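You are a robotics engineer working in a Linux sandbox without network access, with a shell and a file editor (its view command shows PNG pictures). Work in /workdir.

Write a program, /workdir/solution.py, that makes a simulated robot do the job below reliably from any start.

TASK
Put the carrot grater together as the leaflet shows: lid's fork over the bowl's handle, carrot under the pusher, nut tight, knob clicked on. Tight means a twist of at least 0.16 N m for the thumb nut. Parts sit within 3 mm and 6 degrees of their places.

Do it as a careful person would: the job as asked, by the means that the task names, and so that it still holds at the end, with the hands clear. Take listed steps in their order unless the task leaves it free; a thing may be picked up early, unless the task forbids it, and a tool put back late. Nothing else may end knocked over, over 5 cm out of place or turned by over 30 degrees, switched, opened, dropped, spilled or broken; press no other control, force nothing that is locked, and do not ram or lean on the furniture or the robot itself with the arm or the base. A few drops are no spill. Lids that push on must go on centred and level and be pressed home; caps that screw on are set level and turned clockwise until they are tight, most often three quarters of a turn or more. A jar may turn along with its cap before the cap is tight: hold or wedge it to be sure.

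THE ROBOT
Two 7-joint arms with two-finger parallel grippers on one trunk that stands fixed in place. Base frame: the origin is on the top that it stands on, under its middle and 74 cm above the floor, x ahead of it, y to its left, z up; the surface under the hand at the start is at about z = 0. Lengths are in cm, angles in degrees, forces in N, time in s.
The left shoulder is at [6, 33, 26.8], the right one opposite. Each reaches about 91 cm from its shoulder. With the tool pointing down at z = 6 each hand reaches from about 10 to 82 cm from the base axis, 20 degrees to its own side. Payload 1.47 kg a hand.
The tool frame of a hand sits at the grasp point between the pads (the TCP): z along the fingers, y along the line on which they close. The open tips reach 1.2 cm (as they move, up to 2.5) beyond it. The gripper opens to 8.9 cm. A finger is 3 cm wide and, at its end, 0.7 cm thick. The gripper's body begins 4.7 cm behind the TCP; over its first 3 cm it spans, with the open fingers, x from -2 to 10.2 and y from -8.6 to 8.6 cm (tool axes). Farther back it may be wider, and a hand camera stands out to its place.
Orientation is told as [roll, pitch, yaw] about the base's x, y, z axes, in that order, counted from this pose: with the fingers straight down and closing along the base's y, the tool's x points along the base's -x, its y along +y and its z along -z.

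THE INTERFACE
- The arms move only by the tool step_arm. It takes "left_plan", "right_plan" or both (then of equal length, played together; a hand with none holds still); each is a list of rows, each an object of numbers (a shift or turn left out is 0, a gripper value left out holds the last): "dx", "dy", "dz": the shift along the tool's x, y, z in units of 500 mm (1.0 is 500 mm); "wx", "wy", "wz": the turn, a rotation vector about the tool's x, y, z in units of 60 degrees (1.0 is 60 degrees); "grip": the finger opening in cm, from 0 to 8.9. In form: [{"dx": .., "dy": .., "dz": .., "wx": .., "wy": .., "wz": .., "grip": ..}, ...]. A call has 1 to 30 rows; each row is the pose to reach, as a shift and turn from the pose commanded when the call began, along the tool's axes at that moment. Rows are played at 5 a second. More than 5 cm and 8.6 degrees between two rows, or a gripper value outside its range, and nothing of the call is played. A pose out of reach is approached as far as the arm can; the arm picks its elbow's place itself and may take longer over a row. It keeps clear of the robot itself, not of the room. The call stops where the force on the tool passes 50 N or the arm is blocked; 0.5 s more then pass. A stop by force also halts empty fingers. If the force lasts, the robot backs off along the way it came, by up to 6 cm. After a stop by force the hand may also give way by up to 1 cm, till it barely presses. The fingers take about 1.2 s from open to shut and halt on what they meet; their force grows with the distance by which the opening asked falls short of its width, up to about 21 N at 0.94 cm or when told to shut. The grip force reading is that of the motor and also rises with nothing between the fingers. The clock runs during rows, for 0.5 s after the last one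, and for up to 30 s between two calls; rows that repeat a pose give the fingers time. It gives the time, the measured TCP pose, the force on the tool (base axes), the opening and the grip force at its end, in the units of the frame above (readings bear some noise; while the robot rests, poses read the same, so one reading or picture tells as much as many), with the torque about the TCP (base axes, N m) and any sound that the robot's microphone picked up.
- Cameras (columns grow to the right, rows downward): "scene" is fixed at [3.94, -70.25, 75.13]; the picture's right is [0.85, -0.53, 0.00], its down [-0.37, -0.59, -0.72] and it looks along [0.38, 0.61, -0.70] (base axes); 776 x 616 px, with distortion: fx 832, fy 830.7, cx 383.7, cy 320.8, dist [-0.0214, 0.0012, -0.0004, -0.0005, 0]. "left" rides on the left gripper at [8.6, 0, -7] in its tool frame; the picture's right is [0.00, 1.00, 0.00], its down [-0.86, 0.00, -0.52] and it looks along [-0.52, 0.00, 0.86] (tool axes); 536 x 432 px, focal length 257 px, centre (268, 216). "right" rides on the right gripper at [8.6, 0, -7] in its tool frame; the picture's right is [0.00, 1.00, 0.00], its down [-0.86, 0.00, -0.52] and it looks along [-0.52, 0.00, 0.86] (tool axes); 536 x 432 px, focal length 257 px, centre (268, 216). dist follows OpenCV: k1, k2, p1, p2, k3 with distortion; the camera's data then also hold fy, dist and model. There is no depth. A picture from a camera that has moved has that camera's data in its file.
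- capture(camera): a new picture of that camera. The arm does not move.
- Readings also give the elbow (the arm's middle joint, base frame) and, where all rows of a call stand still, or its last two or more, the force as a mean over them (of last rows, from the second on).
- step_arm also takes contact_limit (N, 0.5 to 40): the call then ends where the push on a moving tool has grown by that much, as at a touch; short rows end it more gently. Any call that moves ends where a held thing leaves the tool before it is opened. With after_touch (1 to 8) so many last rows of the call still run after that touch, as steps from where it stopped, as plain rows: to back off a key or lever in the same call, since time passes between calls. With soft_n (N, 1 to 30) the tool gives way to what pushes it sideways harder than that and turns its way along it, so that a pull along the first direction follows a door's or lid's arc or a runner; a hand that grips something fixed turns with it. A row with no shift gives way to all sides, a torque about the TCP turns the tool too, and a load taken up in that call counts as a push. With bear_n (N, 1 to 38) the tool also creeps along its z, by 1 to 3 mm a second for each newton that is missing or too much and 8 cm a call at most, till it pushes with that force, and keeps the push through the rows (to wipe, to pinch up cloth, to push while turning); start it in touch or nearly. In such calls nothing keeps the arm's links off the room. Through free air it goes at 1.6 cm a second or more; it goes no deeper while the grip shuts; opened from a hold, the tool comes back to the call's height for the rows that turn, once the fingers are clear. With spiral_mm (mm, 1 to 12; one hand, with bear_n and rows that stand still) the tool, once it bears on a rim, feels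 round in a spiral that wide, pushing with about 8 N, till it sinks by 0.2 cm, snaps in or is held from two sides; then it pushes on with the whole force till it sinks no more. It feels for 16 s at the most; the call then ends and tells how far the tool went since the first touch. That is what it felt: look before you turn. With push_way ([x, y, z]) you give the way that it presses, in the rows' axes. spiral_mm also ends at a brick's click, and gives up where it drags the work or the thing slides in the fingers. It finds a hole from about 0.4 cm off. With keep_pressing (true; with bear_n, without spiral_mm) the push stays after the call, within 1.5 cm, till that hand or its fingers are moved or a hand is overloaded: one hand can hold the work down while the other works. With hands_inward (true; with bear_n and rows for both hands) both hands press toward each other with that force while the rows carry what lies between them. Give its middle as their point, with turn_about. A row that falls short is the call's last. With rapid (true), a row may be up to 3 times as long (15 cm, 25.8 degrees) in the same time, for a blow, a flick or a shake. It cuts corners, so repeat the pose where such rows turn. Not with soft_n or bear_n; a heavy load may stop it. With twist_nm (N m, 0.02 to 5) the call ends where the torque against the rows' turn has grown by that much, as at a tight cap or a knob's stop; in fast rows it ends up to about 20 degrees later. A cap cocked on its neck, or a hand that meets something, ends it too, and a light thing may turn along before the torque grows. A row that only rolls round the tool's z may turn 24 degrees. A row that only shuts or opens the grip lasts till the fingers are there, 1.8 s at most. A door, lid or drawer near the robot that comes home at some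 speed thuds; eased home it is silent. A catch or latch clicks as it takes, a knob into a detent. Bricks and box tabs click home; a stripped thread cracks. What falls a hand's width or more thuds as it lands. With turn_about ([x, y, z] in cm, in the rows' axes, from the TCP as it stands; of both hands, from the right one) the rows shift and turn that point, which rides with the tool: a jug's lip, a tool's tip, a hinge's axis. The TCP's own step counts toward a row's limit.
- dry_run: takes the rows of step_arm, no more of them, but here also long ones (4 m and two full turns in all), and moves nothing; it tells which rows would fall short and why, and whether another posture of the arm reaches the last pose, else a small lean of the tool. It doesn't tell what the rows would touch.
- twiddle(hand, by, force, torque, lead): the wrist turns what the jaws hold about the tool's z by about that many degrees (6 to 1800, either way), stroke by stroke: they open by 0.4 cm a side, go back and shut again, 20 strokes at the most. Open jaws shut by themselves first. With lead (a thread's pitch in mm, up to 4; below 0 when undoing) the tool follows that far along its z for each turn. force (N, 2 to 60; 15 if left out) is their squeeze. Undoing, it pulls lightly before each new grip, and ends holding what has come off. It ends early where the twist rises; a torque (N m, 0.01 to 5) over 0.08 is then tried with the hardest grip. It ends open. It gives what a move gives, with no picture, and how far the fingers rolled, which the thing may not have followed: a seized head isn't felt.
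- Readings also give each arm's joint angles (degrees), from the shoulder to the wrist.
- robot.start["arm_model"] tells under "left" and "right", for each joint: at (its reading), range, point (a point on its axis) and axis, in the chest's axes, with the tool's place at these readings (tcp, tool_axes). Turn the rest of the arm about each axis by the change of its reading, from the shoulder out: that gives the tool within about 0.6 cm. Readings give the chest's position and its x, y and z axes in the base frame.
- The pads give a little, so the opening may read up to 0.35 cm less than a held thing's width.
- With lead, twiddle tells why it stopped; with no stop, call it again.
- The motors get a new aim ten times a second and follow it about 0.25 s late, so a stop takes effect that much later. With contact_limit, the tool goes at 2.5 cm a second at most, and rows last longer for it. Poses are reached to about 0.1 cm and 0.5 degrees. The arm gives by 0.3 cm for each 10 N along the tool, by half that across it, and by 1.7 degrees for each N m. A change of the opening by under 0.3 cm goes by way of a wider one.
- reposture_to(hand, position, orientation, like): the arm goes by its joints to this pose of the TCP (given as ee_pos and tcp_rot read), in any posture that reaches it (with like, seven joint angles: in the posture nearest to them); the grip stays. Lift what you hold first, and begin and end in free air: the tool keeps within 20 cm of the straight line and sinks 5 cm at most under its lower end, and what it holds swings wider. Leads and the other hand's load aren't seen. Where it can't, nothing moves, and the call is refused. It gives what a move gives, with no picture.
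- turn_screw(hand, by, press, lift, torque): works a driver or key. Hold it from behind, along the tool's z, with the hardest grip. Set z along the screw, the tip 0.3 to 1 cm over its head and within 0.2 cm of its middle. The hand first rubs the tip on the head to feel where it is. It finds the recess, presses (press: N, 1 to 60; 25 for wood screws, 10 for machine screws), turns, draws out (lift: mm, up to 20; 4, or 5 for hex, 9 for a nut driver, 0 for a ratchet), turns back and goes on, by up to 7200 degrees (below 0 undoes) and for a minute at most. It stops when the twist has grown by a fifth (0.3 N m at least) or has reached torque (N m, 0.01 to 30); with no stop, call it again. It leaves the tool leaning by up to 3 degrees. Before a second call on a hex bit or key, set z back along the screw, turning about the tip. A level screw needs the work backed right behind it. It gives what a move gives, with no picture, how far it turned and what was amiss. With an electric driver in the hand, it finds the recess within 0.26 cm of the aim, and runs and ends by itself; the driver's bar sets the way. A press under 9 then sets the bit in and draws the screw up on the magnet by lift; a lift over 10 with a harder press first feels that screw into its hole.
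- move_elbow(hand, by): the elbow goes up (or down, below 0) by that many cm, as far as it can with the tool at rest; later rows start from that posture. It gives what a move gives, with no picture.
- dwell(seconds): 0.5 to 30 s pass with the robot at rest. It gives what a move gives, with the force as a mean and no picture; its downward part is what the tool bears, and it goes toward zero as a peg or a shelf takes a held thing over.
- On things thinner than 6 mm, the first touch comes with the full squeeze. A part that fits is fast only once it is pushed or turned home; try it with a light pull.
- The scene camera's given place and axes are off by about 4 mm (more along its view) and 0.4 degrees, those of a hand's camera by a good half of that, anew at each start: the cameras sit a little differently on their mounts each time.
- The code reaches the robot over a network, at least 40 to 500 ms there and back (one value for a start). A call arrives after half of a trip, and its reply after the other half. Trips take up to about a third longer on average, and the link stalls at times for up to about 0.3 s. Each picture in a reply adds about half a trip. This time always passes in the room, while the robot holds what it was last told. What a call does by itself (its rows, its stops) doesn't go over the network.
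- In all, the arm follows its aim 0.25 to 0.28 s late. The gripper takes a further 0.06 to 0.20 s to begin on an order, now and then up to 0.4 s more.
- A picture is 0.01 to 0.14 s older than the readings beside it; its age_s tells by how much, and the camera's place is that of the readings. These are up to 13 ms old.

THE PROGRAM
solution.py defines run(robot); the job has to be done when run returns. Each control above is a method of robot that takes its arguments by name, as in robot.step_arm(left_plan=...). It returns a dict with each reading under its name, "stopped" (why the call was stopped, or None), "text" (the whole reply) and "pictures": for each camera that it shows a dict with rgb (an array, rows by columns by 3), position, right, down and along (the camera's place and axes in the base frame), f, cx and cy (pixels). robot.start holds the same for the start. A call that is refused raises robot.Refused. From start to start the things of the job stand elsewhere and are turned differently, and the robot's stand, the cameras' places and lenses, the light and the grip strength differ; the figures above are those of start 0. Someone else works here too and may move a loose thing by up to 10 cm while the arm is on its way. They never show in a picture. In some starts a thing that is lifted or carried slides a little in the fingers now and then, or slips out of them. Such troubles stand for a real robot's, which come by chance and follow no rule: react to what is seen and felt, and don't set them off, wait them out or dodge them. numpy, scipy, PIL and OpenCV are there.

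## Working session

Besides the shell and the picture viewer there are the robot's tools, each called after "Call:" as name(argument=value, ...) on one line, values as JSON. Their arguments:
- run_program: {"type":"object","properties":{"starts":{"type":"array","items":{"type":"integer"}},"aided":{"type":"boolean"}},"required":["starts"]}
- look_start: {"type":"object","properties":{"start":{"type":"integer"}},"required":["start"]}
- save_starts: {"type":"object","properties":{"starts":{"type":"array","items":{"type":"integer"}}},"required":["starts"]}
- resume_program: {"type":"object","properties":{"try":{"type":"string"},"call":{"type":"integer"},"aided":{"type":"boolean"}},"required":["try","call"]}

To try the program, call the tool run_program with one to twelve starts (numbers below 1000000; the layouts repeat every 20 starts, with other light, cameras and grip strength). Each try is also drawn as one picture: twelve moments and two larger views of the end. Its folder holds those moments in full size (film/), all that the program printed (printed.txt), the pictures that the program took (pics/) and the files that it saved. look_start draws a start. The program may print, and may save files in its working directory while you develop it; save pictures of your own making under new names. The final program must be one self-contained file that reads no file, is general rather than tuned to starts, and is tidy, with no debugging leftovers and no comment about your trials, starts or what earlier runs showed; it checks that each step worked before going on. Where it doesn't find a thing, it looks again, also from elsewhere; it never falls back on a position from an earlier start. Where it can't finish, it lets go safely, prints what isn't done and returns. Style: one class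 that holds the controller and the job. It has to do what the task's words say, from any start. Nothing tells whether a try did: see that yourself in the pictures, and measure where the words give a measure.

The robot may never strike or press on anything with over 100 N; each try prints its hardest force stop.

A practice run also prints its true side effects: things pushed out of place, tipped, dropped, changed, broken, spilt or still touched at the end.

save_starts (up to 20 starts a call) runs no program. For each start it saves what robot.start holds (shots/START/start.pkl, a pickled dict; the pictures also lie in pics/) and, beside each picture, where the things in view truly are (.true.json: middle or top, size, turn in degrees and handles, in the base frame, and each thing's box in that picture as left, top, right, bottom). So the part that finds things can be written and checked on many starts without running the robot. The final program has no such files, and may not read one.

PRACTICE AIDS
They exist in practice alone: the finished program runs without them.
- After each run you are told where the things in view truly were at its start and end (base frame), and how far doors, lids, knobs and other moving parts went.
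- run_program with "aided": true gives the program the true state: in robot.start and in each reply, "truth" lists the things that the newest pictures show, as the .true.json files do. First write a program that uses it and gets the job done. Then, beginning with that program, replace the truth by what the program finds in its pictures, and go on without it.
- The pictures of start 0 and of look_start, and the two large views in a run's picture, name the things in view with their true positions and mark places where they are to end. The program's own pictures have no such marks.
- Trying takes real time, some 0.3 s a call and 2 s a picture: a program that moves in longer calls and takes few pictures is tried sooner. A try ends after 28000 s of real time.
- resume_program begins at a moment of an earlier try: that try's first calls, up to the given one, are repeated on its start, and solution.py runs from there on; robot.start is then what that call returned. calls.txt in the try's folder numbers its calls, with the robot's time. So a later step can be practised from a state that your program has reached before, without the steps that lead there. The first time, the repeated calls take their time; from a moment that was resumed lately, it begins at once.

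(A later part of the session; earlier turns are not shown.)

```bash
cd /workdir; ls; ls src dev; wc src/*; cat src/a_geometry.py src/b_models.py
```

```text
__pycache__
dev
pics
runs
shots
solution.py
src
start0
dev:
M0.pkl
all.py
base.py
build.py
e1.py
e10.py
e2.py
e3.py
e4.py
e5.py
e6.py
e7.py
e8.py
e9.py
fall.py
g1.py
g2.py
g3.py
h2.py
h3.py
held.py
k1.py
kin.py
layouts.py
lg
lib.py
mkresume.py
models.py
mont.py
ortho.py
over0.png
over1.png
overview.py
slide.py
sub.py
t1.png
t2.png
t_log.py
t_state.py
t_survey.py
t_w.py
v1.py
v2.py
v3.py
v4.py
v5.py
v6.py
v7.py
zoom.py

src:
a_geometry.py
b_models.py
c_vision.py
d_planning.py
e_grasps.py
f_job.py
  234  1240  9428 src/a_geometry.py
  149  1100  8193 src/b_models.py
  360  2596 19358 src/c_vision.py
  132   939  6626 src/d_planning.py
   92   663  5184 src/e_grasps.py
  702  3870 35880 src/f_job.py
 1669 10408 84669 total
"""Assembles the carrot grater with two arms and their hand cameras.

Every part has a small solid model. The models are fitted to the edges in the pictures, keep the
hands clear of things, and give the grasps. Lengths are in cm, angles in degrees, forces in N.
"""
from contextlib import suppress
from functools import cache, partial
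from heapq import merge
from itertools import chain, islice, product, takewhile, tee
from types import SimpleNamespace as Record

import cv2
import numpy as np
from scipy.spatial.transform import Rotation

NOTHING, WHITE, STEEL, BLACK, ORANGE, GREEN, CLEAR, FINGER, GROUND = range(9)
UP = np.array([0., 0., 1.])


# ---------------------------------------------------------------- poses (4 x 4 matrices)

def pose(place=(0, 0, 0), turn=(0, 0, 0)):
    """The pose at `place`, turned by the rotation vector `turn`."""
    result = np.eye(4)
    result[:3, :3] = Rotation.from_rotvec(turn, degrees=True).as_matrix()
    result[:3, 3] = place
    return result


def spin(angle):
    return pose(turn=(0, 0, angle))


def inverse(frame):
    return np.linalg.inv(frame)


def apply(frame, points):
    return np.asarray(points) @ frame[:3, :3].T + frame[:3, 3]


def nudged(frame, shift=(0, 0, 0), turn=(0, 0, 0)):
    """The pose shifted, and turned about its own origin, along the outer axes."""
    result = pose(turn=turn) @ frame
    result[:3, 3] = frame[:3, 3] + shift
    return result


def change(start, end):
    """The shift and turn (six numbers) that nudge `start` to `end`."""
    turn = Rotation.from_matrix(end[:3, :3] @ start[:3, :3].T).as_rotvec(degrees=True)
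    return np.r_[end[:3, 3] - start[:3, 3], turn]


def length(vector):
    return np.linalg.norm(vector, axis=-1)


def apart(start, end):
    """The distance between two poses; ten degrees count as a centimetre."""
    return length(change(start, end) * (1, 1, 1, .1, .1, .1))


def wrapped(angle, period=360):
    return (angle + period / 2) % period - period / 2


def bearing(vector):
    return np.degrees(np.arctan2(vector[..., 1], vector[..., 0]))


def lean(frame):
    """The angle between the z axis of a pose and the vertical."""
    return np.degrees(np.arccos(np.clip(frame[2, 2], -1, 1)))


def lying(frame):
    return 45 < lean(frame) < 135


def yaw(frame):
    """How far a pose is turned about the vertical."""
    return np.degrees(np.arctan2(frame[..., 1, 0] - frame[..., 0, 1], frame[..., 0, 0] + frame[..., 1, 1]))


def upright(frame):
    return pose(frame[:3, 3], (0, 0, yaw(frame)))


def raised(frame, height):
    return pose(height * UP) @ frame


def about(point, turn):
    """The motion that turns things about a point."""
    return pose(point, turn) @ pose(np.negative(point))


def attitude(heading, tilt=0):
    """A hand that points down, its camera toward `heading`, leaning to that side by `tilt`."""
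    return spin(heading) @ pose(turn=(0, tilt, 0)) @ pose(turn=(180, 0, 0))


# ---------------------------------------------------------------- solids
# A solid lists its edges as samples (point, step along the edge, the normals of both faces).
# `hit` tells how far rays go till they meet it, `distance` how far points are from it.

def edge_line(start, end, normal, other):
    count = int(np.clip(length(end - start) / .2, 2, 40))
    step = (end - start) / count
    return [(start + step * (i + .5), step, normal, other) for i in range(count)]


def outside(*gaps):
    """The signed distance to a body, from the gaps to it along axes at right angles."""
    gaps = np.stack(gaps, axis=-1)
    return length(np.maximum(gaps, 0)) + np.minimum(gaps.max(axis=-1), 0)


def lathe(colour, profile, x=0.):
    """A solid of revolution about the upright through (x, 0); (r, z) runs anticlockwise."""
    first = np.array(profile, float)
    run = np.roll(first, -1, axis=0) - first
    normals = run[:, ::-1] * (1, -1) / length(run)[:, None]
    centre = np.array([x, 0, 0])
    rise = np.where(run[:, 1] == 0, 1e-3 * run[:, 0], run[:, 1])
    slope = run[:, 0] / rise
    (inner, low), (outer, high) = first.min(axis=0), first.max(axis=0)

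    def swept(pair, angle):
        return np.array([pair[0] * np.cos(angle), pair[0] * np.sin(angle), pair[1]])

    edges = []
    for i, corner in enumerate(first):
        count = int(np.clip(corner[0] * 30, 20, 110)) if corner[0] else 0
        for angle in np.linspace(0, 2 * np.pi, count, endpoint=False):
            step = swept((2 * np.pi * corner[0] / count, 0), angle + np.pi / 2)
            edges.append((centre + swept(corner, angle), step,
                          swept(normals[i - 1], angle), swept(normals[i], angle)))

    def contour(eye):
        eye, lines = eye - centre, []
        for corner, side, normal in zip(first, run, normals):
            if normal[0] > .3:
                cosine = (normal @ corner - normal[1] * eye[2]) / (normal[0] * length(eye[:2]) + 1e-9)
                for sign in (-1, 1) if abs(cosine) < .97 else ():
                    angle = np.arctan2(eye[1], eye[0]) + sign * np.arccos(cosine)
                    lines += edge_line(centre + swept(corner, angle), centre + swept(corner + side, angle),
                                       swept(normal, angle - .1), swept(normal, angle + .1))
        return lines

    def hit(eye, rays):
        eye = eye - centre
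        radius, widening = first[:, 0] + slope * (eye[2] - first[:, 1]), slope * rays[:, 2:]
        a = (rays[:, :2] ** 2).sum(axis=1)[:, None] - widening ** 2
        b = (rays[:, :2] @ eye[:2])[:, None] - radius * widening
        root = np.sqrt(b ** 2 - a * (eye[:2] @ eye[:2] - radius ** 2))
        reach = np.stack([(root - b) / a, (-root - b) / a])
        share = (eye[2] + reach * rays[:, 2:] - first[:, 1]) / rise
        return np.where((reach > 0) & (share >= 0) & (share <= 1), reach, np.inf).min(axis=(0, 2))

    def distance(points):
        radius, z = np.hypot(points[..., 0] - x, points[..., 1]), points[..., 2]
        return outside(np.maximum(radius - outer, inner - radius if inner else -np.inf),
                       np.maximum(low - z, z - high))

    return Record(colour=colour, edges=edges, contour=contour, hit=hit, distance=distance)


def rod(colour, radius, low, high, bore=0., x=0.):
    return lathe(colour, [(bore, low), (radius, low), (radius, high), (bore, high)], x)


def prism(colour, corners, low, high):
    """An upright prism on anticlockwise corners."""
    first = np.array(corners, float)
    run = np.roll(first, -1, axis=0) - first
    normals = np.c_[run[:, 1], -run[:, 0], np.zeros(len(run))] / length(run)[:, None]
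    edges = []
    for i, (corner, side) in enumerate(zip(first, run)):
        edges += edge_line(np.r_[corner, high], np.r_[corner + side, high], normals[i], UP)
        if high > low:
            edges += edge_line(np.r_[corner, low], np.r_[corner + side, low], normals[i], -UP)
            edges += edge_line(np.r_[corner, low], np.r_[corner, high], normals[i - 1], normals[i])

    def hit(eye, rays):
        start, facing = first - eye[:2], rays[:, :2] @ normals[:, :2].T
        reach = (start * normals[:, :2]).sum(axis=1) / facing
        share = (rays[:, :2] @ run.T * reach - (start * run).sum(axis=1)) / (run ** 2).sum(axis=1)
        crossed = (share >= 0) & (share < 1)
        z = eye[2] + reach * rays[:, 2:]
        nearest = np.where(crossed & (reach > 0) & (z >= low) & (z <= high), reach, np.inf).min(axis=1)
        face = (np.clip(eye[2], low, high) - eye[2]) / rays[:, 2]
        on_face = (face > 0) & ((crossed & (reach > face[:, None])).sum(axis=1) % 2 == 1)
        return np.where(on_face, np.minimum(face, nearest), nearest)

    def distance(points):
        beyond = points[:, :2] @ normals[:, :2].T - (first * normals[:, :2]).sum(axis=1)
        return outside(beyond.max(axis=1), np.maximum(low - points[:, 2], points[:, 2] - high))

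    return Record(colour=colour, edges=edges, contour=lambda eye: [], hit=hit, distance=distance)


def block(colour, xs, ys, zs):
    return prism(colour, [(xs[0], ys[0]), (xs[1], ys[0]), (xs[1], ys[1]), (xs[0], ys[1])], *zs)


def square(colour, half, low, high):
    return block(colour, (-half, half), (-half, half), (low, high))


def shape(*solids, marks=()):
    """A rigid thing. `marks` are seen by their edges but hide nothing (holes, clear plastic)."""
    drawn = solids + tuple(marks)
    edges = np.array([edge for solid in drawn for edge in solid.edges])
    colours = np.concatenate([[solid.colour] * len(solid.edges) for solid in drawn])
    middle = (edges[:, 0].min(axis=0) + edges[:, 0].max(axis=0)) / 2
    return Record(solids=solids, drawn=drawn, edges=edges, colours=colours, middle=middle,
                  radius=length(edges[:, 0] - middle).max())


def cast(scene, eye, rays):
    """How far each ray goes in a scene of (shape, pose) pairs, and the colour that it meets."""
    depth, colour = np.full(len(rays), np.inf), np.full(len(rays), NOTHING)
    for form, place in scene:
        origin, local = apply(inverse(place), eye), rays @ place[:3, :3]
        near = np.flatnonzero(length(np.cross(local, form.middle - origin)) < form.radius + .1)
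        for solid in form.solids if len(near) else ():
            with np.errstate(all='ignore'):
                reach = solid.hit(origin, local[near])
            first = reach < depth[near]
            depth[near[first]], colour[near[first]] = reach[first], solid.colour
    return depth, colour


# ---------------------------------------------------------------- the grater
# A part's z axis runs up from its foot. The bowl's handle, the lid's fork and the crank's arm
# point along x. `seat` is the part's place in the frame of the bowl.

def part(form, sign, period, leans=(0,), pinches=(), seat=(0, 0, 0), key=None, catches=()):
    """A part, and how it is found, held and put in.

    sign: a round patch (colour, place, radius) that gives it away in a picture.
    period: it looks the same every so many degrees; 0 if it is round.
    leans: the angles at which it can rest.
    pinches: where it can be held. It is put in by the first.
    key: the part and the period that it has to be lined up with.
    catches: the heights over the seat where it can catch, and the part that it must meet there.
    """
    return Record(form=form, sign=sign, period=period, leans=leans, pinches=pinches, seat=pose(seat), key=key,
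                  catches=catches)


def waist(width, low, high, tips, x=0.):
    """An upright cylinder for the pads, which may end at one of the heights `tips`."""
    return Record(width=width, low=low, high=high, tips=tips, x=x)


LOBES = [radius * spin(45 * i + angle)[:2, 0]
         for i in range(8) for radius, angle in ((1.28, -7), (1.28, 7), (1.15, 22.5))]
CHUTE_X, PIN_X = -4.615, 5.84

PARTS = {
    'bowl': part(
        shape(rod(WHITE, 8.013, .56, 6.53, 7.634), rod(WHITE, 7.68, .56, 1.03), rod(STEEL, .472, 1.03, 3.94),
              block(GREEN, (8, 10.79), (-.844, .844), (5.065, 6.43))),
        sign=(STEEL, (0, 0, 5.5), 7.5), period=360),
    'spindle': part(
        shape(rod(WHITE, 1.12, 0, 3.75), rod(WHITE, 1.8, 3.75, 3.97), square(WHITE, .58, 3.97, 5.2),
              rod(WHITE, .57, 5.2, 12.83), square(STEEL, .398, 12.83, 14.05), rod(STEEL, .255, 14.05, 15.38)),
        sign=(WHITE, (0, 0, 3.3), 1.5), period=90, leans=(0, 97.7),
        pinches=(waist(1.16, 5.6, 12.8, (9.2, 7.5)), waist(2.24, 0, 3.75, (.3, -.7))),
        seat=(0, 0, .8), catches=((3.21, 'bowl'),)),
    'disc': part(
        shape(rod(STEEL, 6.97, 0, .31), rod(ORANGE, 1.495, .31, 1.52), marks=[square(ORANGE, .624, 1.52, 1.52)]),
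        sign=(ORANGE, (0, 0, .9), 1.5), period=90, pinches=(waist(3, .31, 1.52, (.5,)),),
        seat=(0, 0, 4.8), key=('spindle', 90),
        catches=((11.38, 'spindle'), (10.05, 'spindle'), (8.83, 'spindle'), (1.5, 'spindle'))),
    'lid': part(
        shape(rod(GREEN, 1.95, 1.61, 5.45, 1.62, CHUTE_X), rod(GREEN, 1.195, 1.61, 2.82, .665),
              block(GREEN, (8.14, 9.63), (-1.485, 1.485), (1.29, 1.62)),
              block(GREEN, (8.45, 9.63), (1.1, 1.485), (.07, 1.29)),
              block(GREEN, (8.45, 9.63), (-1.485, -1.1), (.07, 1.29)), rod(CLEAR, 8.23, 1.2, 1.61)),
        sign=(GREEN, (CHUTE_X, 0, 3.5), 1.9), period=360, pinches=(waist(3.74, 1.61, 5.45, (1.95,), CHUTE_X),),
        seat=(0, 0, 5.4), key=('bowl', 360),
        catches=((10.8, 'spindle'), (9.58, 'spindle'), (8.25, 'spindle'), (7.03, 'spindle'), (1.1, 'bowl'))),
    'carrot': part(
        shape(lathe(ORANGE, [(0, 0), (1.24, 0), (1.4, 3.8), (0, 3.8)])),
        sign=(ORANGE, (0, 0, 1.9), 1.4), period=0, leans=(0, 87.6, 180),
        pinches=(waist(2.78, 0, 3.8, (2.2, 1.5)), waist(2.7, 0, 3.8, (1,))),
        seat=(CHUTE_X, 0, 5.11), catches=((5.74, 'lid'),)),
    'pusher': part(
        shape(rod(WHITE, 1.5, .12, 3.18), lathe(WHITE, [(0, 3.18), (1.9, 3.18), (1.85, 4.35), (0, 4.35)])),
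        sign=(WHITE, (0, 0, 2.5), 1.7), period=0, leans=(0, 82.8, 180),
        pinches=(waist(3.8, 3.18, 4.35, (2.6, 2.2)), waist(3, .12, 3.18, (.6,))),
        seat=(CHUTE_X, 0, 8.91), catches=((1.82, 'lid'),)),
    'crank': part(
        shape(rod(ORANGE, 1.185, 0, 1.49), block(ORANGE, (.9, 6.66), (-.67, .67), (.16, 1.085)),
              rod(STEEL, .335, 1.085, 2.57, x=PIN_X), marks=[square(ORANGE, .427, 1.49, 1.49)]),
        sign=(ORANGE, (0, 0, .8), 1.2), period=360,
        pinches=(waist(2.38, 0, 1.49, (.25,)), waist(.67, 1.085, 2.57, (1.3,), PIN_X)),
        seat=(0, 0, 13.6), key=('spindle', 90), catches=((2.58, 'spindle'), (1.25, 'spindle'))),
    'nut': part(
        shape(prism(BLACK, LOBES, 0, 1.4), marks=[rod(BLACK, .32, 1.39, 1.4)]),
        sign=(BLACK, (0, 0, .7), 1.2), period=45, leans=(0, 90), pinches=(waist(2.48, 0, 1.4, (.25,)),),
        seat=(0, 0, 15.6), catches=((.58, 'spindle'),)),
    'knob': part(
        shape(lathe(GREEN, [(.46, 0), (1.075, 0), (1.075, 1.8), (1.18, 2.48), (.84, 3.04), (0, 3.04), (0, 1.5),
                            (.46, 1.5)])),
        sign=(GREEN, (0, 0, 1.7), 1.15), period=0, leans=(0, 87.5, 180), pinches=(waist(2.34, 1.2, 2.7, (.8, .4)),),
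        seat=(PIN_X, 0, 14.7), catches=((1.47, 'crank'),)),
}

# How far built-in parts can shift and turn between two looks.
PLAY = {'bowl': (.05, .05, .003, .001, .001, .3), 'spindle': (.01, .01, .003, .7, .7, 5),
        'lid': (.05, .05, .05, .2, .2, .5), 'crank': (.03, .03, .03, 1, 1, 3)}


# ---------------------------------------------------------------- the robot and the room

BASES = {'left': np.array([6., 33, 0]), 'right': np.array([6., -33, 0])}
CAMERA = pose((8.6, 0, -7)) @ pose(turn=(0, -31.15, 0)) @ spin(90)
WIDE = 8.9


def fingertip(opening):
    """How far the fingers reach beyond the TCP."""
    return np.sqrt(5.5 ** 2 - (opening / 2 - .8) ** 2) - 3


def fingers(opening):
    """The fingers as the hand's camera sees them."""
    end, blocks = fingertip(opening), []
    for side in (-1, 1):
        for wide, thick, ahead, behind in ((1.55, .8, .05, 3.9), (1.4, 1.5, -.9, 9), (1.4, 4.5, -4.8, 9)):
            ys = sorted((side * opening / 2, side * (opening / 2 + thick)))
            blocks.append(block(FINGER, (-wide, wide), ys, (end - behind, end + ahead)))
    return shape(*blocks)


def beads(start, end, radius):
    """Balls (x, y, z, radius) along a line."""
    count = int(np.ceil(length(np.subtract(end, start)) / radius / 1.2)) + 1
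    return np.c_[np.linspace(start, end, count), np.full(count, radius)]


def hand_balls(opening, slack=0.):
    """Balls that fill the hand and the wrist, in the frame of the tool. They swell by `slack` for each cm."""
    end, half = fingertip(opening), opening / 2
    finger = [beads((x, half + .35, end - .35), (x, half + .35, end - 1.2), .35) for x in np.linspace(-1.2, 1.2, 5)]
    finger += [beads((x, half + .7, end - 1.7), (x, half + .7, end - 5), .7) for x in (-.85, 0, .85)]
    finger += [beads((0, half + 1.4, end - 5), (0, half + 4, end - 8), 1.4),
               beads((0, half + 4, end - 8), (0, 4, -7.5), 1.5),
               beads((.6, 3, -7.3), (.3, 2.5, -11), 3), beads((0, 1.7, -12), (0, 1.3, -16), 4.2)]
    finger = np.concatenate(finger)
    balls = np.concatenate([
        finger, finger * (1, -1, 1, 1), beads((.6, 0, -7.3), (.3, 0, -11), 3),
        beads((-4.2, 0, -10), (-4.2, 0, -11), 2.8), beads((9.3, 0, -8.6), (9.3, 0, -8.6), 2.8),
        beads((8, 0, -9.7), (3.7, 0, -12.5), 1.6), beads((0, 0, -18), (0, 0, -27), 5.2)])
    balls[:, 3] += slack * np.minimum(end - balls[:, 2], 12)
    return balls


def load_balls(form, place):
    """Balls that fill a part down to its foot."""
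    points = form.edges[:, 0]
    points = np.concatenate([points] + [points * (share, share, 0) for share in np.linspace(.1, 1, 8)])
    points = np.unique(np.round(points), axis=0)
    return np.c_[apply(place, points), np.full(len(points), .5)]


POST = shape(rod(NOTHING, 6, 0, 100))
ARM_FOOT = shape(rod(NOTHING, 6.4, 0, 1.5), rod(NOTHING, 5, 1.5, 16), rod(NOTHING, 7, 16, 30))
FIXTURES = [(POST, pose())] + [(ARM_FOOT, pose(base)) for base in BASES.values()]

# These share the bowl's axes. The board's frame lies under the bowl, the leaflet's on its lower edge.
TOP = shape(block(GROUND, (-59, 59), (-45, 35), (-4, -1)))
BOARD = shape(block(GROUND, (-31, 31), (-18, 14), (-1, 0)))
PEG = shape(block(GROUND, (-27, -26), (8.5, 9.5), (0, 2.8)))
WALL = shape(block(NOTHING, (-90, 90), (35, 40), (-1, 120)), block(NOTHING, (-90, 90), (7, 35), (64, 120)))
LEAFLET = shape(block(WHITE, (-21, 21), (0, 30), (0, 0)))
LEAFLET_BULK = shape(block(NOTHING, (-21, 21), (0, 30), (-12, -.05)))
LEAFLET_PLACE = pose((0, 15.9, -.4), (60, 0, 0))
```

```bash
cd /workdir; cat src/c_vision.py
```

```text
# ---------------------------------------------------------------- colours

def hues(rgb):
    """Redness, blueness and lightness, as logarithms."""
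    red, green, blue = np.moveaxis(np.log(np.maximum(rgb, 0) + 6), -1, 0)
    return np.stack([red - green, blue - green, (red + green + blue) / 3], axis=-1)


def table_tint(views):
    """The hues of the table top as one camera shows them, found by way of the board's wood."""
    samples = np.concatenate([hues(view.rgb[::4, ::4]).reshape(-1, 3) for view in views])
    tint = np.array([.23, -.38, 0])
    for step, radius in (((0, 0), .16), ((0, 0), .1), ((-.3, .29), .06), ((0, 0), .04)):
        near = length(samples[:, :2] - tint[:2] - step) < radius
        if near.any():
            tint = np.median(samples[near], axis=0)
    return tint


def likeness(rgb, tint):
    """How well each pixel suits each of the colours, from 0 to 1."""
    def over(value, softness):
        return np.clip(.5 + value / softness, 0, 1)

    red, blue, light = np.moveaxis(hues(rgb) - tint, -1, 0)
    orange = over(np.maximum(red - .44, .845 * red + .535 * blue - .22), .08)
    green = over(-red - .3 * blue - .08, .08)
    table = over(.055 - np.hypot(red, blue), .04)
    wood = over(red - blue - .47, .08) * (1 - orange) * (1 - green)
    grey = 1 - np.maximum.reduce([orange, green, table, wood])
    dark = np.maximum(grey * over(-.05 - light, .5), over(-1.2 - light, .3) * (1 - orange) * (1 - green))
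    pale, shade = grey * over(light + .85, .2), grey * over(-.55 - light, .3)
    return np.stack([np.ones_like(grey), pale, grey, dark, orange, green, grey, dark, wood + table + shade])


# ---------------------------------------------------------------- fitting models to pictures
# A view holds the picture (`rgb`), the camera (`eye`, `focal`, `centre`), the pose of its hand
# (`tool`) and the other things that stood around then (`scene`).

def altered(view, **changes):
    return Record(**{**vars(view), **changes})


def tinted(view, tint):
    """The view with its colours sorted out."""
    return altered(view, tint=tint, suits=np.float16(likeness(cv2.GaussianBlur(view.rgb, (0, 0), .7), tint)))


def project(view, points):
    local = apply(inverse(view.eye), points)
    return view.focal * local[..., :2] / np.maximum(local[..., 2:], .1) + view.centre, local


def sight(view, pixels):
    rays = np.c_[(pixels - view.centre) / view.focal, np.ones(len(pixels))] @ view.eye[:3, :3].T
    return rays / length(rays)[:, None]


def in_picture(view, pixels, margin):
    """The lowest rows don't count: they can show the camera's housing."""
    return ((pixels > margin) & (pixels < np.multiply(view.rgb.shape[1::-1], (1, .93)) - margin)).all(axis=-1)


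def outline(view, form, place):
    """The edges of a thing that a view should show: where, and between which colours."""
    eye = apply(inverse(place), view.eye[:3, 3])
    edges = np.concatenate([form.edges] + [np.reshape(s.contour(eye), (-1, 4, 3)) for s in form.drawn])
    facing = np.einsum('nij,nj->ni', edges[:, 2:], eye - edges[:, 0]) > 0
    crease = facing.all(axis=1) & ((edges[:, 2] * edges[:, 3]).sum(axis=1) < .85)
    lifted = edges[:, 0] + .012 * (edges[:, 2:] * facing[..., None]).sum(axis=1)
    pixels = project(view, apply(place, edges[:, 0]))[0]
    steps = project(view, apply(place, edges[:, 0] + edges[:, 1] * .1))[0] * 10 - pixels * 10
    keep = (crease | (facing[:, 0] != facing[:, 1])) & in_picture(view, pixels, 4)
    points, pixels, steps = edges[keep, 0], pixels[keep], steps[keep]
    normals = steps[:, ::-1] * (1, -1) / (length(steps)[:, None] + 1e-9)
    direct = apply(place, lifted[keep]) - view.eye[:3, 3]
    rays = np.r_[direct / length(direct)[:, None],
                 sight(view, pixels - 1.5 * normals), sight(view, pixels + 1.5 * normals)]
    depth, colours = (a.reshape(3, -1) for a in cast([(form, place)] + view.scene, view.eye[:3, 3], rays))
    shown = (depth[0] > length(direct) - .03) & ~(depth[1:] < length(direct) - 2.5).any(axis=0)
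    return Record(points=points[shown], pixels=pixels[shown], normals=normals[shown],
                  weights=np.minimum(length(steps[shown]) / 2, 1.5), sides=colours[1:, shown].T)


def find_edges(view, edges, reach):
    """The best few edges in the picture across each expected edge: their offsets and quality."""
    offsets = np.arange(-reach - 2.5, reach + 2.6, .5)
    across, along = edges.normals[:, None], edges.normals[:, None, ::-1] * (1, -1)
    strip = 0
    for aside in (-1.2, 0, 1.2):
        spots = (edges.pixels[:, None] + offsets[:, None] * across + aside * along).astype(np.float32)
        strip = strip + cv2.remap(view.rgb, spots, None, cv2.INTER_CUBIC, borderMode=cv2.BORDER_REPLICATE) / 3
    slope = length(strip[:, 3:-1] - strip[:, 1:-3] + (strip[:, 4:] - strip[:, :-4]) / 2) / 2
    before, here, after = slope[:, 2:-4], slope[:, 3:-3], slope[:, 4:-2]
    peak = (here > before) & (here >= after)
    found = offsets[5:-5] + .25 * (before - after) / np.minimum(before - 2 * here + after, -1e-6)
    quality = peak * here ** 2 / (here ** 2 + (3 + .025 * strip[:, 5:-5].mean(axis=2)) ** 2)
    suits, row = .3 + .7 * likeness(strip, view.tint), np.arange(len(strip))
    sides = np.where(edges.sides == WHITE, STEEL, edges.sides)
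    quality *= suits[sides[:, 0], row, 1:-9] * suits[sides[:, 1], row, 9:-1]
    best = np.argsort(-quality / (1 + (found / reach) ** 2), axis=1)[:, :4]
    return np.take_along_axis(found, best, 1), np.take_along_axis(quality, best, 1)


def edge_equations(view, edges, found, place, blur):
    """Normal equations that pull a thing (first six unknowns) and the camera onto found edges."""
    points = apply(place, edges.points)
    pixels, local = project(view, points)
    misses = found[0] - ((pixels - edges.pixels) * edges.normals).sum(axis=1)[:, None]
    beliefs = found[1] * np.exp(-.5 * (misses / blur) ** 2)
    total = beliefs.sum(axis=1)
    miss, weights = (beliefs * misses).sum(axis=1) / (total + 1e-9), edges.weights * total / (total + .15)
    pull = np.c_[edges.normals, -(edges.normals * local[:, :2]).sum(axis=1) / local[:, 2]]
    pull *= view.focal / local[:, 2:]
    outer = pull @ view.eye[:3, :3].T
    slopes = np.c_[outer, np.radians(np.cross(points - place[:3, 3], outer)),
                   -pull, -np.radians(np.cross(local, pull))]
    weighted = slopes.T * weights / blur ** 2
    return weighted @ slopes, weighted @ miss, edges.weights @ beliefs.max(axis=1)


def fit(form, guess, views, spread, reach=6, pads=None, play=1e-6):
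    """Moves a thing from `guess` onto the edges in the views.

    `spread` is the doubt in the guess along and about the outer axes, `play` that in the camera's
    mount, whose correction is `remount`. A held thing is placed in the frame of the hand, and its
    spread refers to the frame `pads`. `support` is the share of the edges that the pictures bear out.
    """
    measure = np.eye(12)
    if pads is not None:
        measure[:3, :3] = measure[3:6, 3:6] = pads[:3, :3].T
        measure[:3, 3:6] = np.radians(np.cross(pads[:3, 3] - guess[:3, 3], pads[:3, :3].T))
    prior = measure.T @ np.diag(1 / np.square(np.r_[spread, [play] * 6])) @ measure
    place, remount = guess, pose()
    for reach in [reach] + [r for r in (6, 2.5) if r < reach]:
        traced = []
        for view in views:
            frame = pose() if pads is None else view.tool
            edges = outline(altered(view, eye=view.eye @ remount), form, frame @ place)
            if len(edges.points):
                traced.append((view, inverse(frame) @ view.eye, edges, find_edges(view, edges, reach)))
        for blur in np.geomspace(reach / 2, max(reach / 6, .7), 7):
            matrix, vector, borne = prior, prior @ np.r_[change(place, guess), change(remount, pose())], 0.
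            for view, eye, edges, found in traced:
                terms = edge_equations(altered(view, eye=eye @ remount), edges, found, place, blur)
                matrix, vector, borne = matrix + terms[0], vector + terms[1], borne + terms[2]
            steps = np.linalg.solve(matrix, vector).reshape(4, 3)
            place, remount = nudged(place, *steps[:2]), remount @ pose(*steps[2:])
    expected = sum(edges.weights.sum() for _, _, edges, _ in traced)
    return Record(pose=place, remount=remount, support=borne / (expected + 3), expected=expected)


def best(fits):
    return max(fits, key=lambda result: result.support)


def pad_frame(pinch, grip):
    """Where the pads touch a held part, with y from pad to pad and z along the part."""
    axis = apply(grip, [(pinch.x, 0, z) for z in np.linspace(pinch.low, pinch.high, 20)])
    middle = axis[length(axis - (fingertip(pinch.width) - 1) * UP).argmin()]
    return pose(middle, (0, np.degrees(np.arctan2(grip[0, 2], grip[2, 2])), 0))


def squeezed(pinch, grip):
    """A grip as the pads leave it: they centre the part and set it straight between them."""
    pads = pad_frame(pinch, grip)
    straighten = about(pads[:3, 3], np.degrees(np.cross(grip[:3, 2], pads[:3, 2])))
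    return pose((0, -pads[1, 3], 0)) @ straighten @ grip


def fit_held(form, pinch, grip, views, odds):
    """Fits a held part. It has slid along the pads or swung about them if that fits better by the `odds`."""
    def slid(slide):
        return fit(form, slide @ grip, views, (.4, .03, .4, .7, 6, 4), 14, pad_frame(pinch, slide @ grip))

    pads, down = pad_frame(pinch, grip), CAMERA[:3, 1]
    firm = fit(form, grip, views, (.02, .02, .02, .3, .3, .3), pads=pads)
    slides = [pose(), pose(.6 * down), pose(-.6 * down)] + [about(pads[:3, 3], (0, turn, 0)) for turn in (-8, 8)]
    loose = best(map(slid, slides))
    if loose.support < .45:
        loose = best([loose] + [slid(pose(-depth * grip[:3, 2])) for depth in np.arange(.8, form.radius, .8)])
    return loose if loose.support > odds * firm.support else firm


# ---------------------------------------------------------------- finding things

def staged(view, scene):
    """The view with more things in it. A coarse grid holds their `depth` and their `known` colour."""
    row, column = np.mgrid[2:view.rgb.shape[0]:4, 2:view.rgb.shape[1]:4]
    met = cast(scene, view.eye[:3, 3], sight(view, np.c_[column.ravel(), row.ravel()]))
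    depth, colour = (values.reshape(row.shape) for values in met)
    return altered(view, scene=view.scene + scene, depth=np.minimum(depth, view.depth),
                   known=np.where(depth < view.depth, colour, view.known))


def screened(view, colour):
    """The view with the `open` pixels: those where a thing of that colour would stand out."""
    alike = (colour,) if colour in (ORANGE, GREEN, BLACK) else (WHITE, STEEL, CLEAR)
    free = ~np.isin(view.known, (NOTHING, FINGER) + alike)
    free = cv2.erode(np.uint8(free), np.ones((3, 3)))
    return altered(view, open=cv2.resize(free, view.rgb.shape[1::-1], interpolation=cv2.INTER_NEAREST) > 0)


def match(kind, places, views):
    """For each pose: how well a part covers its own colours in the views, and stands out from them."""
    form, every = kind.form, len(kind.form.edges) // 150 + 1
    inner = (form.edges[:, 0] - .15 * form.edges[:, 2:].sum(axis=1))[::every]
    points = places[:, None, :3, 3] + inner @ places[:, :3, :3].transpose(0, 2, 1)
    around = np.array([spin(angle)[:2, 0] for angle in range(0, 360, 15)])
    colours = np.r_[form.colours[::every], [kind.sign[0]] * len(around)]
    weights = np.bincount(form.colours[::every])[form.colours[::every]] ** -.7
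    weights = np.r_[weights / weights.sum(), [-.6 / len(around)] * len(around)]
    total, count = 0., .3
    for view in views:
        pixels = project(view, points)[0]
        halo = np.take_along_axis(pixels, (pixels @ around.T).argmax(axis=1)[..., None], 1) + 5 * around
        pixels = np.concatenate([pixels, halo], axis=1)
        inside = in_picture(view, pixels, 1)
        column, row = np.moveaxis(np.int32(pixels + .5) * inside[..., None], -1, 0)
        inside &= view.open[row, column]
        total = total + (view.suits[colours, row, column] * inside) @ weights
        count = count + inside @ np.maximum(weights, 0)
    return total / count


def patches(view, colour, radius):
    """Rays through round patches of a colour, about `radius` wide, and the height of the ground."""
    mask = np.uint8((view.suits[colour] > .5) & view.open)
    _, labels, stats, _ = cv2.connectedComponentsWithStats(1 - mask, connectivity=4)
    mask[stats[labels, cv2.CC_STAT_AREA] < 60 * radius ** 2] = 1
    width = cv2.GaussianBlur(cv2.distanceTransform(mask, cv2.DIST_L2, 5), (0, 0), 1)
    row, column = np.nonzero((width == cv2.dilate(width, np.ones((9, 9)))) & (width > 2))
    rays, reach = sight(view, np.c_[column, row]), view.depth[row // 4, column // 4]
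    size = width[row, column] * reach / view.focal / radius
    good = (size > .45) & (size < 1.9) & (rays[:, 2] < -.3)
    rays, centres = rays[good], sight(view, np.c_[column, row][good] // 4 * 4 + 2)
    return zip(rays, view.eye[2, 3] + reach[good] * centres[:, 2])


def orientations(kind, leans):
    """The ways in which a part can be turned at some leans, as far as they look different."""
    found = []
    for tip in leans:
        headings = range(0, 360 if tip % 180 else kind.period or 1, 10)
        rolls = range(0, 360 if tip % 180 and kind.period == 360 else 1, 30)
        found += [spin(heading) @ pose(turn=(0, tip, 0)) @ spin(roll) for heading, roll in product(headings, rolls)]
    return np.array(found)


def over_rim(bowl):
    """Poses of the spindle with its foot in the bowl, where white is lost on white, and its shaft on the rim."""
    shafts = [pose((7.8, 0, 7.15), (0, 0, aside)) @ pose(turn=(0, tip, 0)) @ pose(-along * UP)
              for aside, tip, along in product(range(-40, 41, 10), (50, 60, 70), (6, 8, 10, 12))]
    return [bowl @ spin(angle) @ shafts for angle in range(0, 360, 3)]


def candidates(kind, views, fallen):
    """Batches of poses that put a part behind the patches of its colour. It may have `fallen` onto something."""
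    colour, spot, radius = kind.sign
    groups = [([tip], 0) for tip in kind.leans] + [(range(10, 180, 10), lift) for lift in (0, 2.5, 5) if fallen]
    corners = np.r_[kind.form.edges[::3, 0], [(0, 0, 0)]] - spot
    rays = [(view.eye[:3, 3], *patch) for view in views for patch in patches(view, colour, radius)]
    for leans, lift in groups:
        turned = orientations(kind, leans)
        heights = lift - (turned[:, 2, :3] @ corners.T).min(axis=1, keepdims=True)
        for eye, ray, ground in rays:
            places = turned.copy()
            places[:, :3, 3] = eye + ray * (ground + heights - eye[2]) / ray[2] - turned[:, :3, :3] @ spot
            yield places


def guesses(kind, views, batches):
    """The likeliest pose of each batch, the best first and without repeats."""
    found, kept = [], []
    for places in batches:
        scores = match(kind, places, views)
        found.append((scores.max(), places[scores.argmax()]))
    for score, place in sorted(found, key=lambda pair: -pair[0]):
        if score > .2 and all(length(place[:3, 3] - other[:3, 3]) > 1 or abs(lean(place) - lean(other)) > 8
                              for other in kept):
            kept.append(place)
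    return kept


def best_views(form, place, views, count):
    """The views that show most of a thing."""
    def shown(view):
        pixels, local = project(view, apply(place, form.edges[::5, 0]))
        inside = in_picture(view, pixels, 4)
        column, row = np.int32(pixels[inside]).T // 4
        return ((view.depth[row, column] > length(local[inside]) - 3) / length(local[inside])).sum()

    return sorted(views, key=shown)[-count:]


def twins(kind, place, views):
    """The poses of a part that are easily taken for `place`."""
    middle = apply(place, kind.form.middle)
    if lying(place):
        return [place, about(middle, (0, 0, 180)) @ place]
    if kind.period == 360:
        turned = np.array([place @ spin(angle) for angle in range(0, 360, 5)])
        return [place, turned[match(kind, turned, views).argmax()]]
    return [place @ spin(angle) for angle in np.arange(0, kind.period or 1, 23)]


def overturned(kind, place):
    """The pose turned upside down, for a part that can stand on either end."""
    return [place @ about(kind.form.middle, (180, 0, 0))] if 180 in kind.leans and not lying(place) else []


def ground_under(kind, place, scene):
    """The heights of what is under a part, counted from the part's lowest point."""
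    middle, points = apply(place, kind.form.middle), apply(place, kind.form.edges[::7, 0])
    rays = (points - middle) * (.5, .5, 0) - 20 * UP
    depth = cast(scene, middle + 20 * UP, rays / length(rays)[:, None])[0]
    heights = middle[2] + 20 - 20 * depth / length(rays)
    return np.where(heights < middle[2] + 1, heights, -1).clip(-1) - min(points[:, 2].min(), place[2, 3])


def grounded(kind, place, view):
    """A part moved along the line of sight till it rests on what is under it."""
    way = apply(place, kind.form.middle) - view.eye[:3, 3]
    return nudged(place, way * ground_under(kind, place, view.scene[1:]).max().clip(-1.5, 1.5) / min(way[2], -3))


def levelled(kind, place):
    """A part tipped about its middle into the nearest of the angles at which it can rest."""
    axis = np.cross(UP, place[:3, 2])
    rest = min(kind.leans, key=lambda angle: abs(angle - lean(place)))
    return about(apply(place, kind.form.middle), axis * (rest - lean(place)) / (length(axis) + 1e-9)) @ place


def settle(kind, guess, views):
    """Fits a part near a guess. It rests squarely on something unless it clearly looks tipped."""
    def turned(place, spread):
        fits = [fit(kind.form, twin, views, spread) for twin in twins(kind, place, views) + overturned(kind, place)]
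        return max(fits, key=lambda result: result.support - .04 * (lean(result.pose) > 135))

    views = [screened(view, kind.sign[0]) for view in views]
    first = fit(kind.form, guess, views, (.7, .7, .2, .01, .01, 5), 10).pose
    result = turned(grounded(kind, levelled(kind, first), views[-1]), (.3, .3, .02, .01, .01, 8))
    tipped = best(fit(kind.form, place, views, (.3, .3, .3, 4, 4, 5)) for place in (result.pose, first))
    sunk = ground_under(kind, tipped.pose, views[-1].scene[1:]).min() > .25
    if tipped.support > 1.12 * result.support and not sunk:
        result = turned(tipped.pose, (.2, .2, .2, 2, 2, 8))
    return altered(result, score=result.support + .5 * match(kind, result.pose[None], views)[0])


def find(kind, views, fallen=False, hints=()):
    """The best fit of a part anywhere in the views, or None. `hints` are more batches of poses to try."""
    views, trials = [screened(view, kind.sign[0]) for view in views], []
    for guess in guesses(kind, views, candidates(kind, views, fallen))[:8] + guesses(kind, views, hints)[:4]:
        near = best_views(kind.form, guess, views, 3)
        tilt = .01 if round(lean(guess), 1) in kind.leans else 5
        result = fit(kind.form, guess, near, (.7, .7, .3, tilt, tilt, 5), 9)
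        trials.append((result.support + .5 * match(kind, result.pose[None], near)[0], result.pose, near))
    fits = [settle(kind, place, near) for _, place, near in sorted(trials, key=lambda trial: trial[0])[-3:]]
    return max(fits, key=lambda result: result.score, default=None)
```

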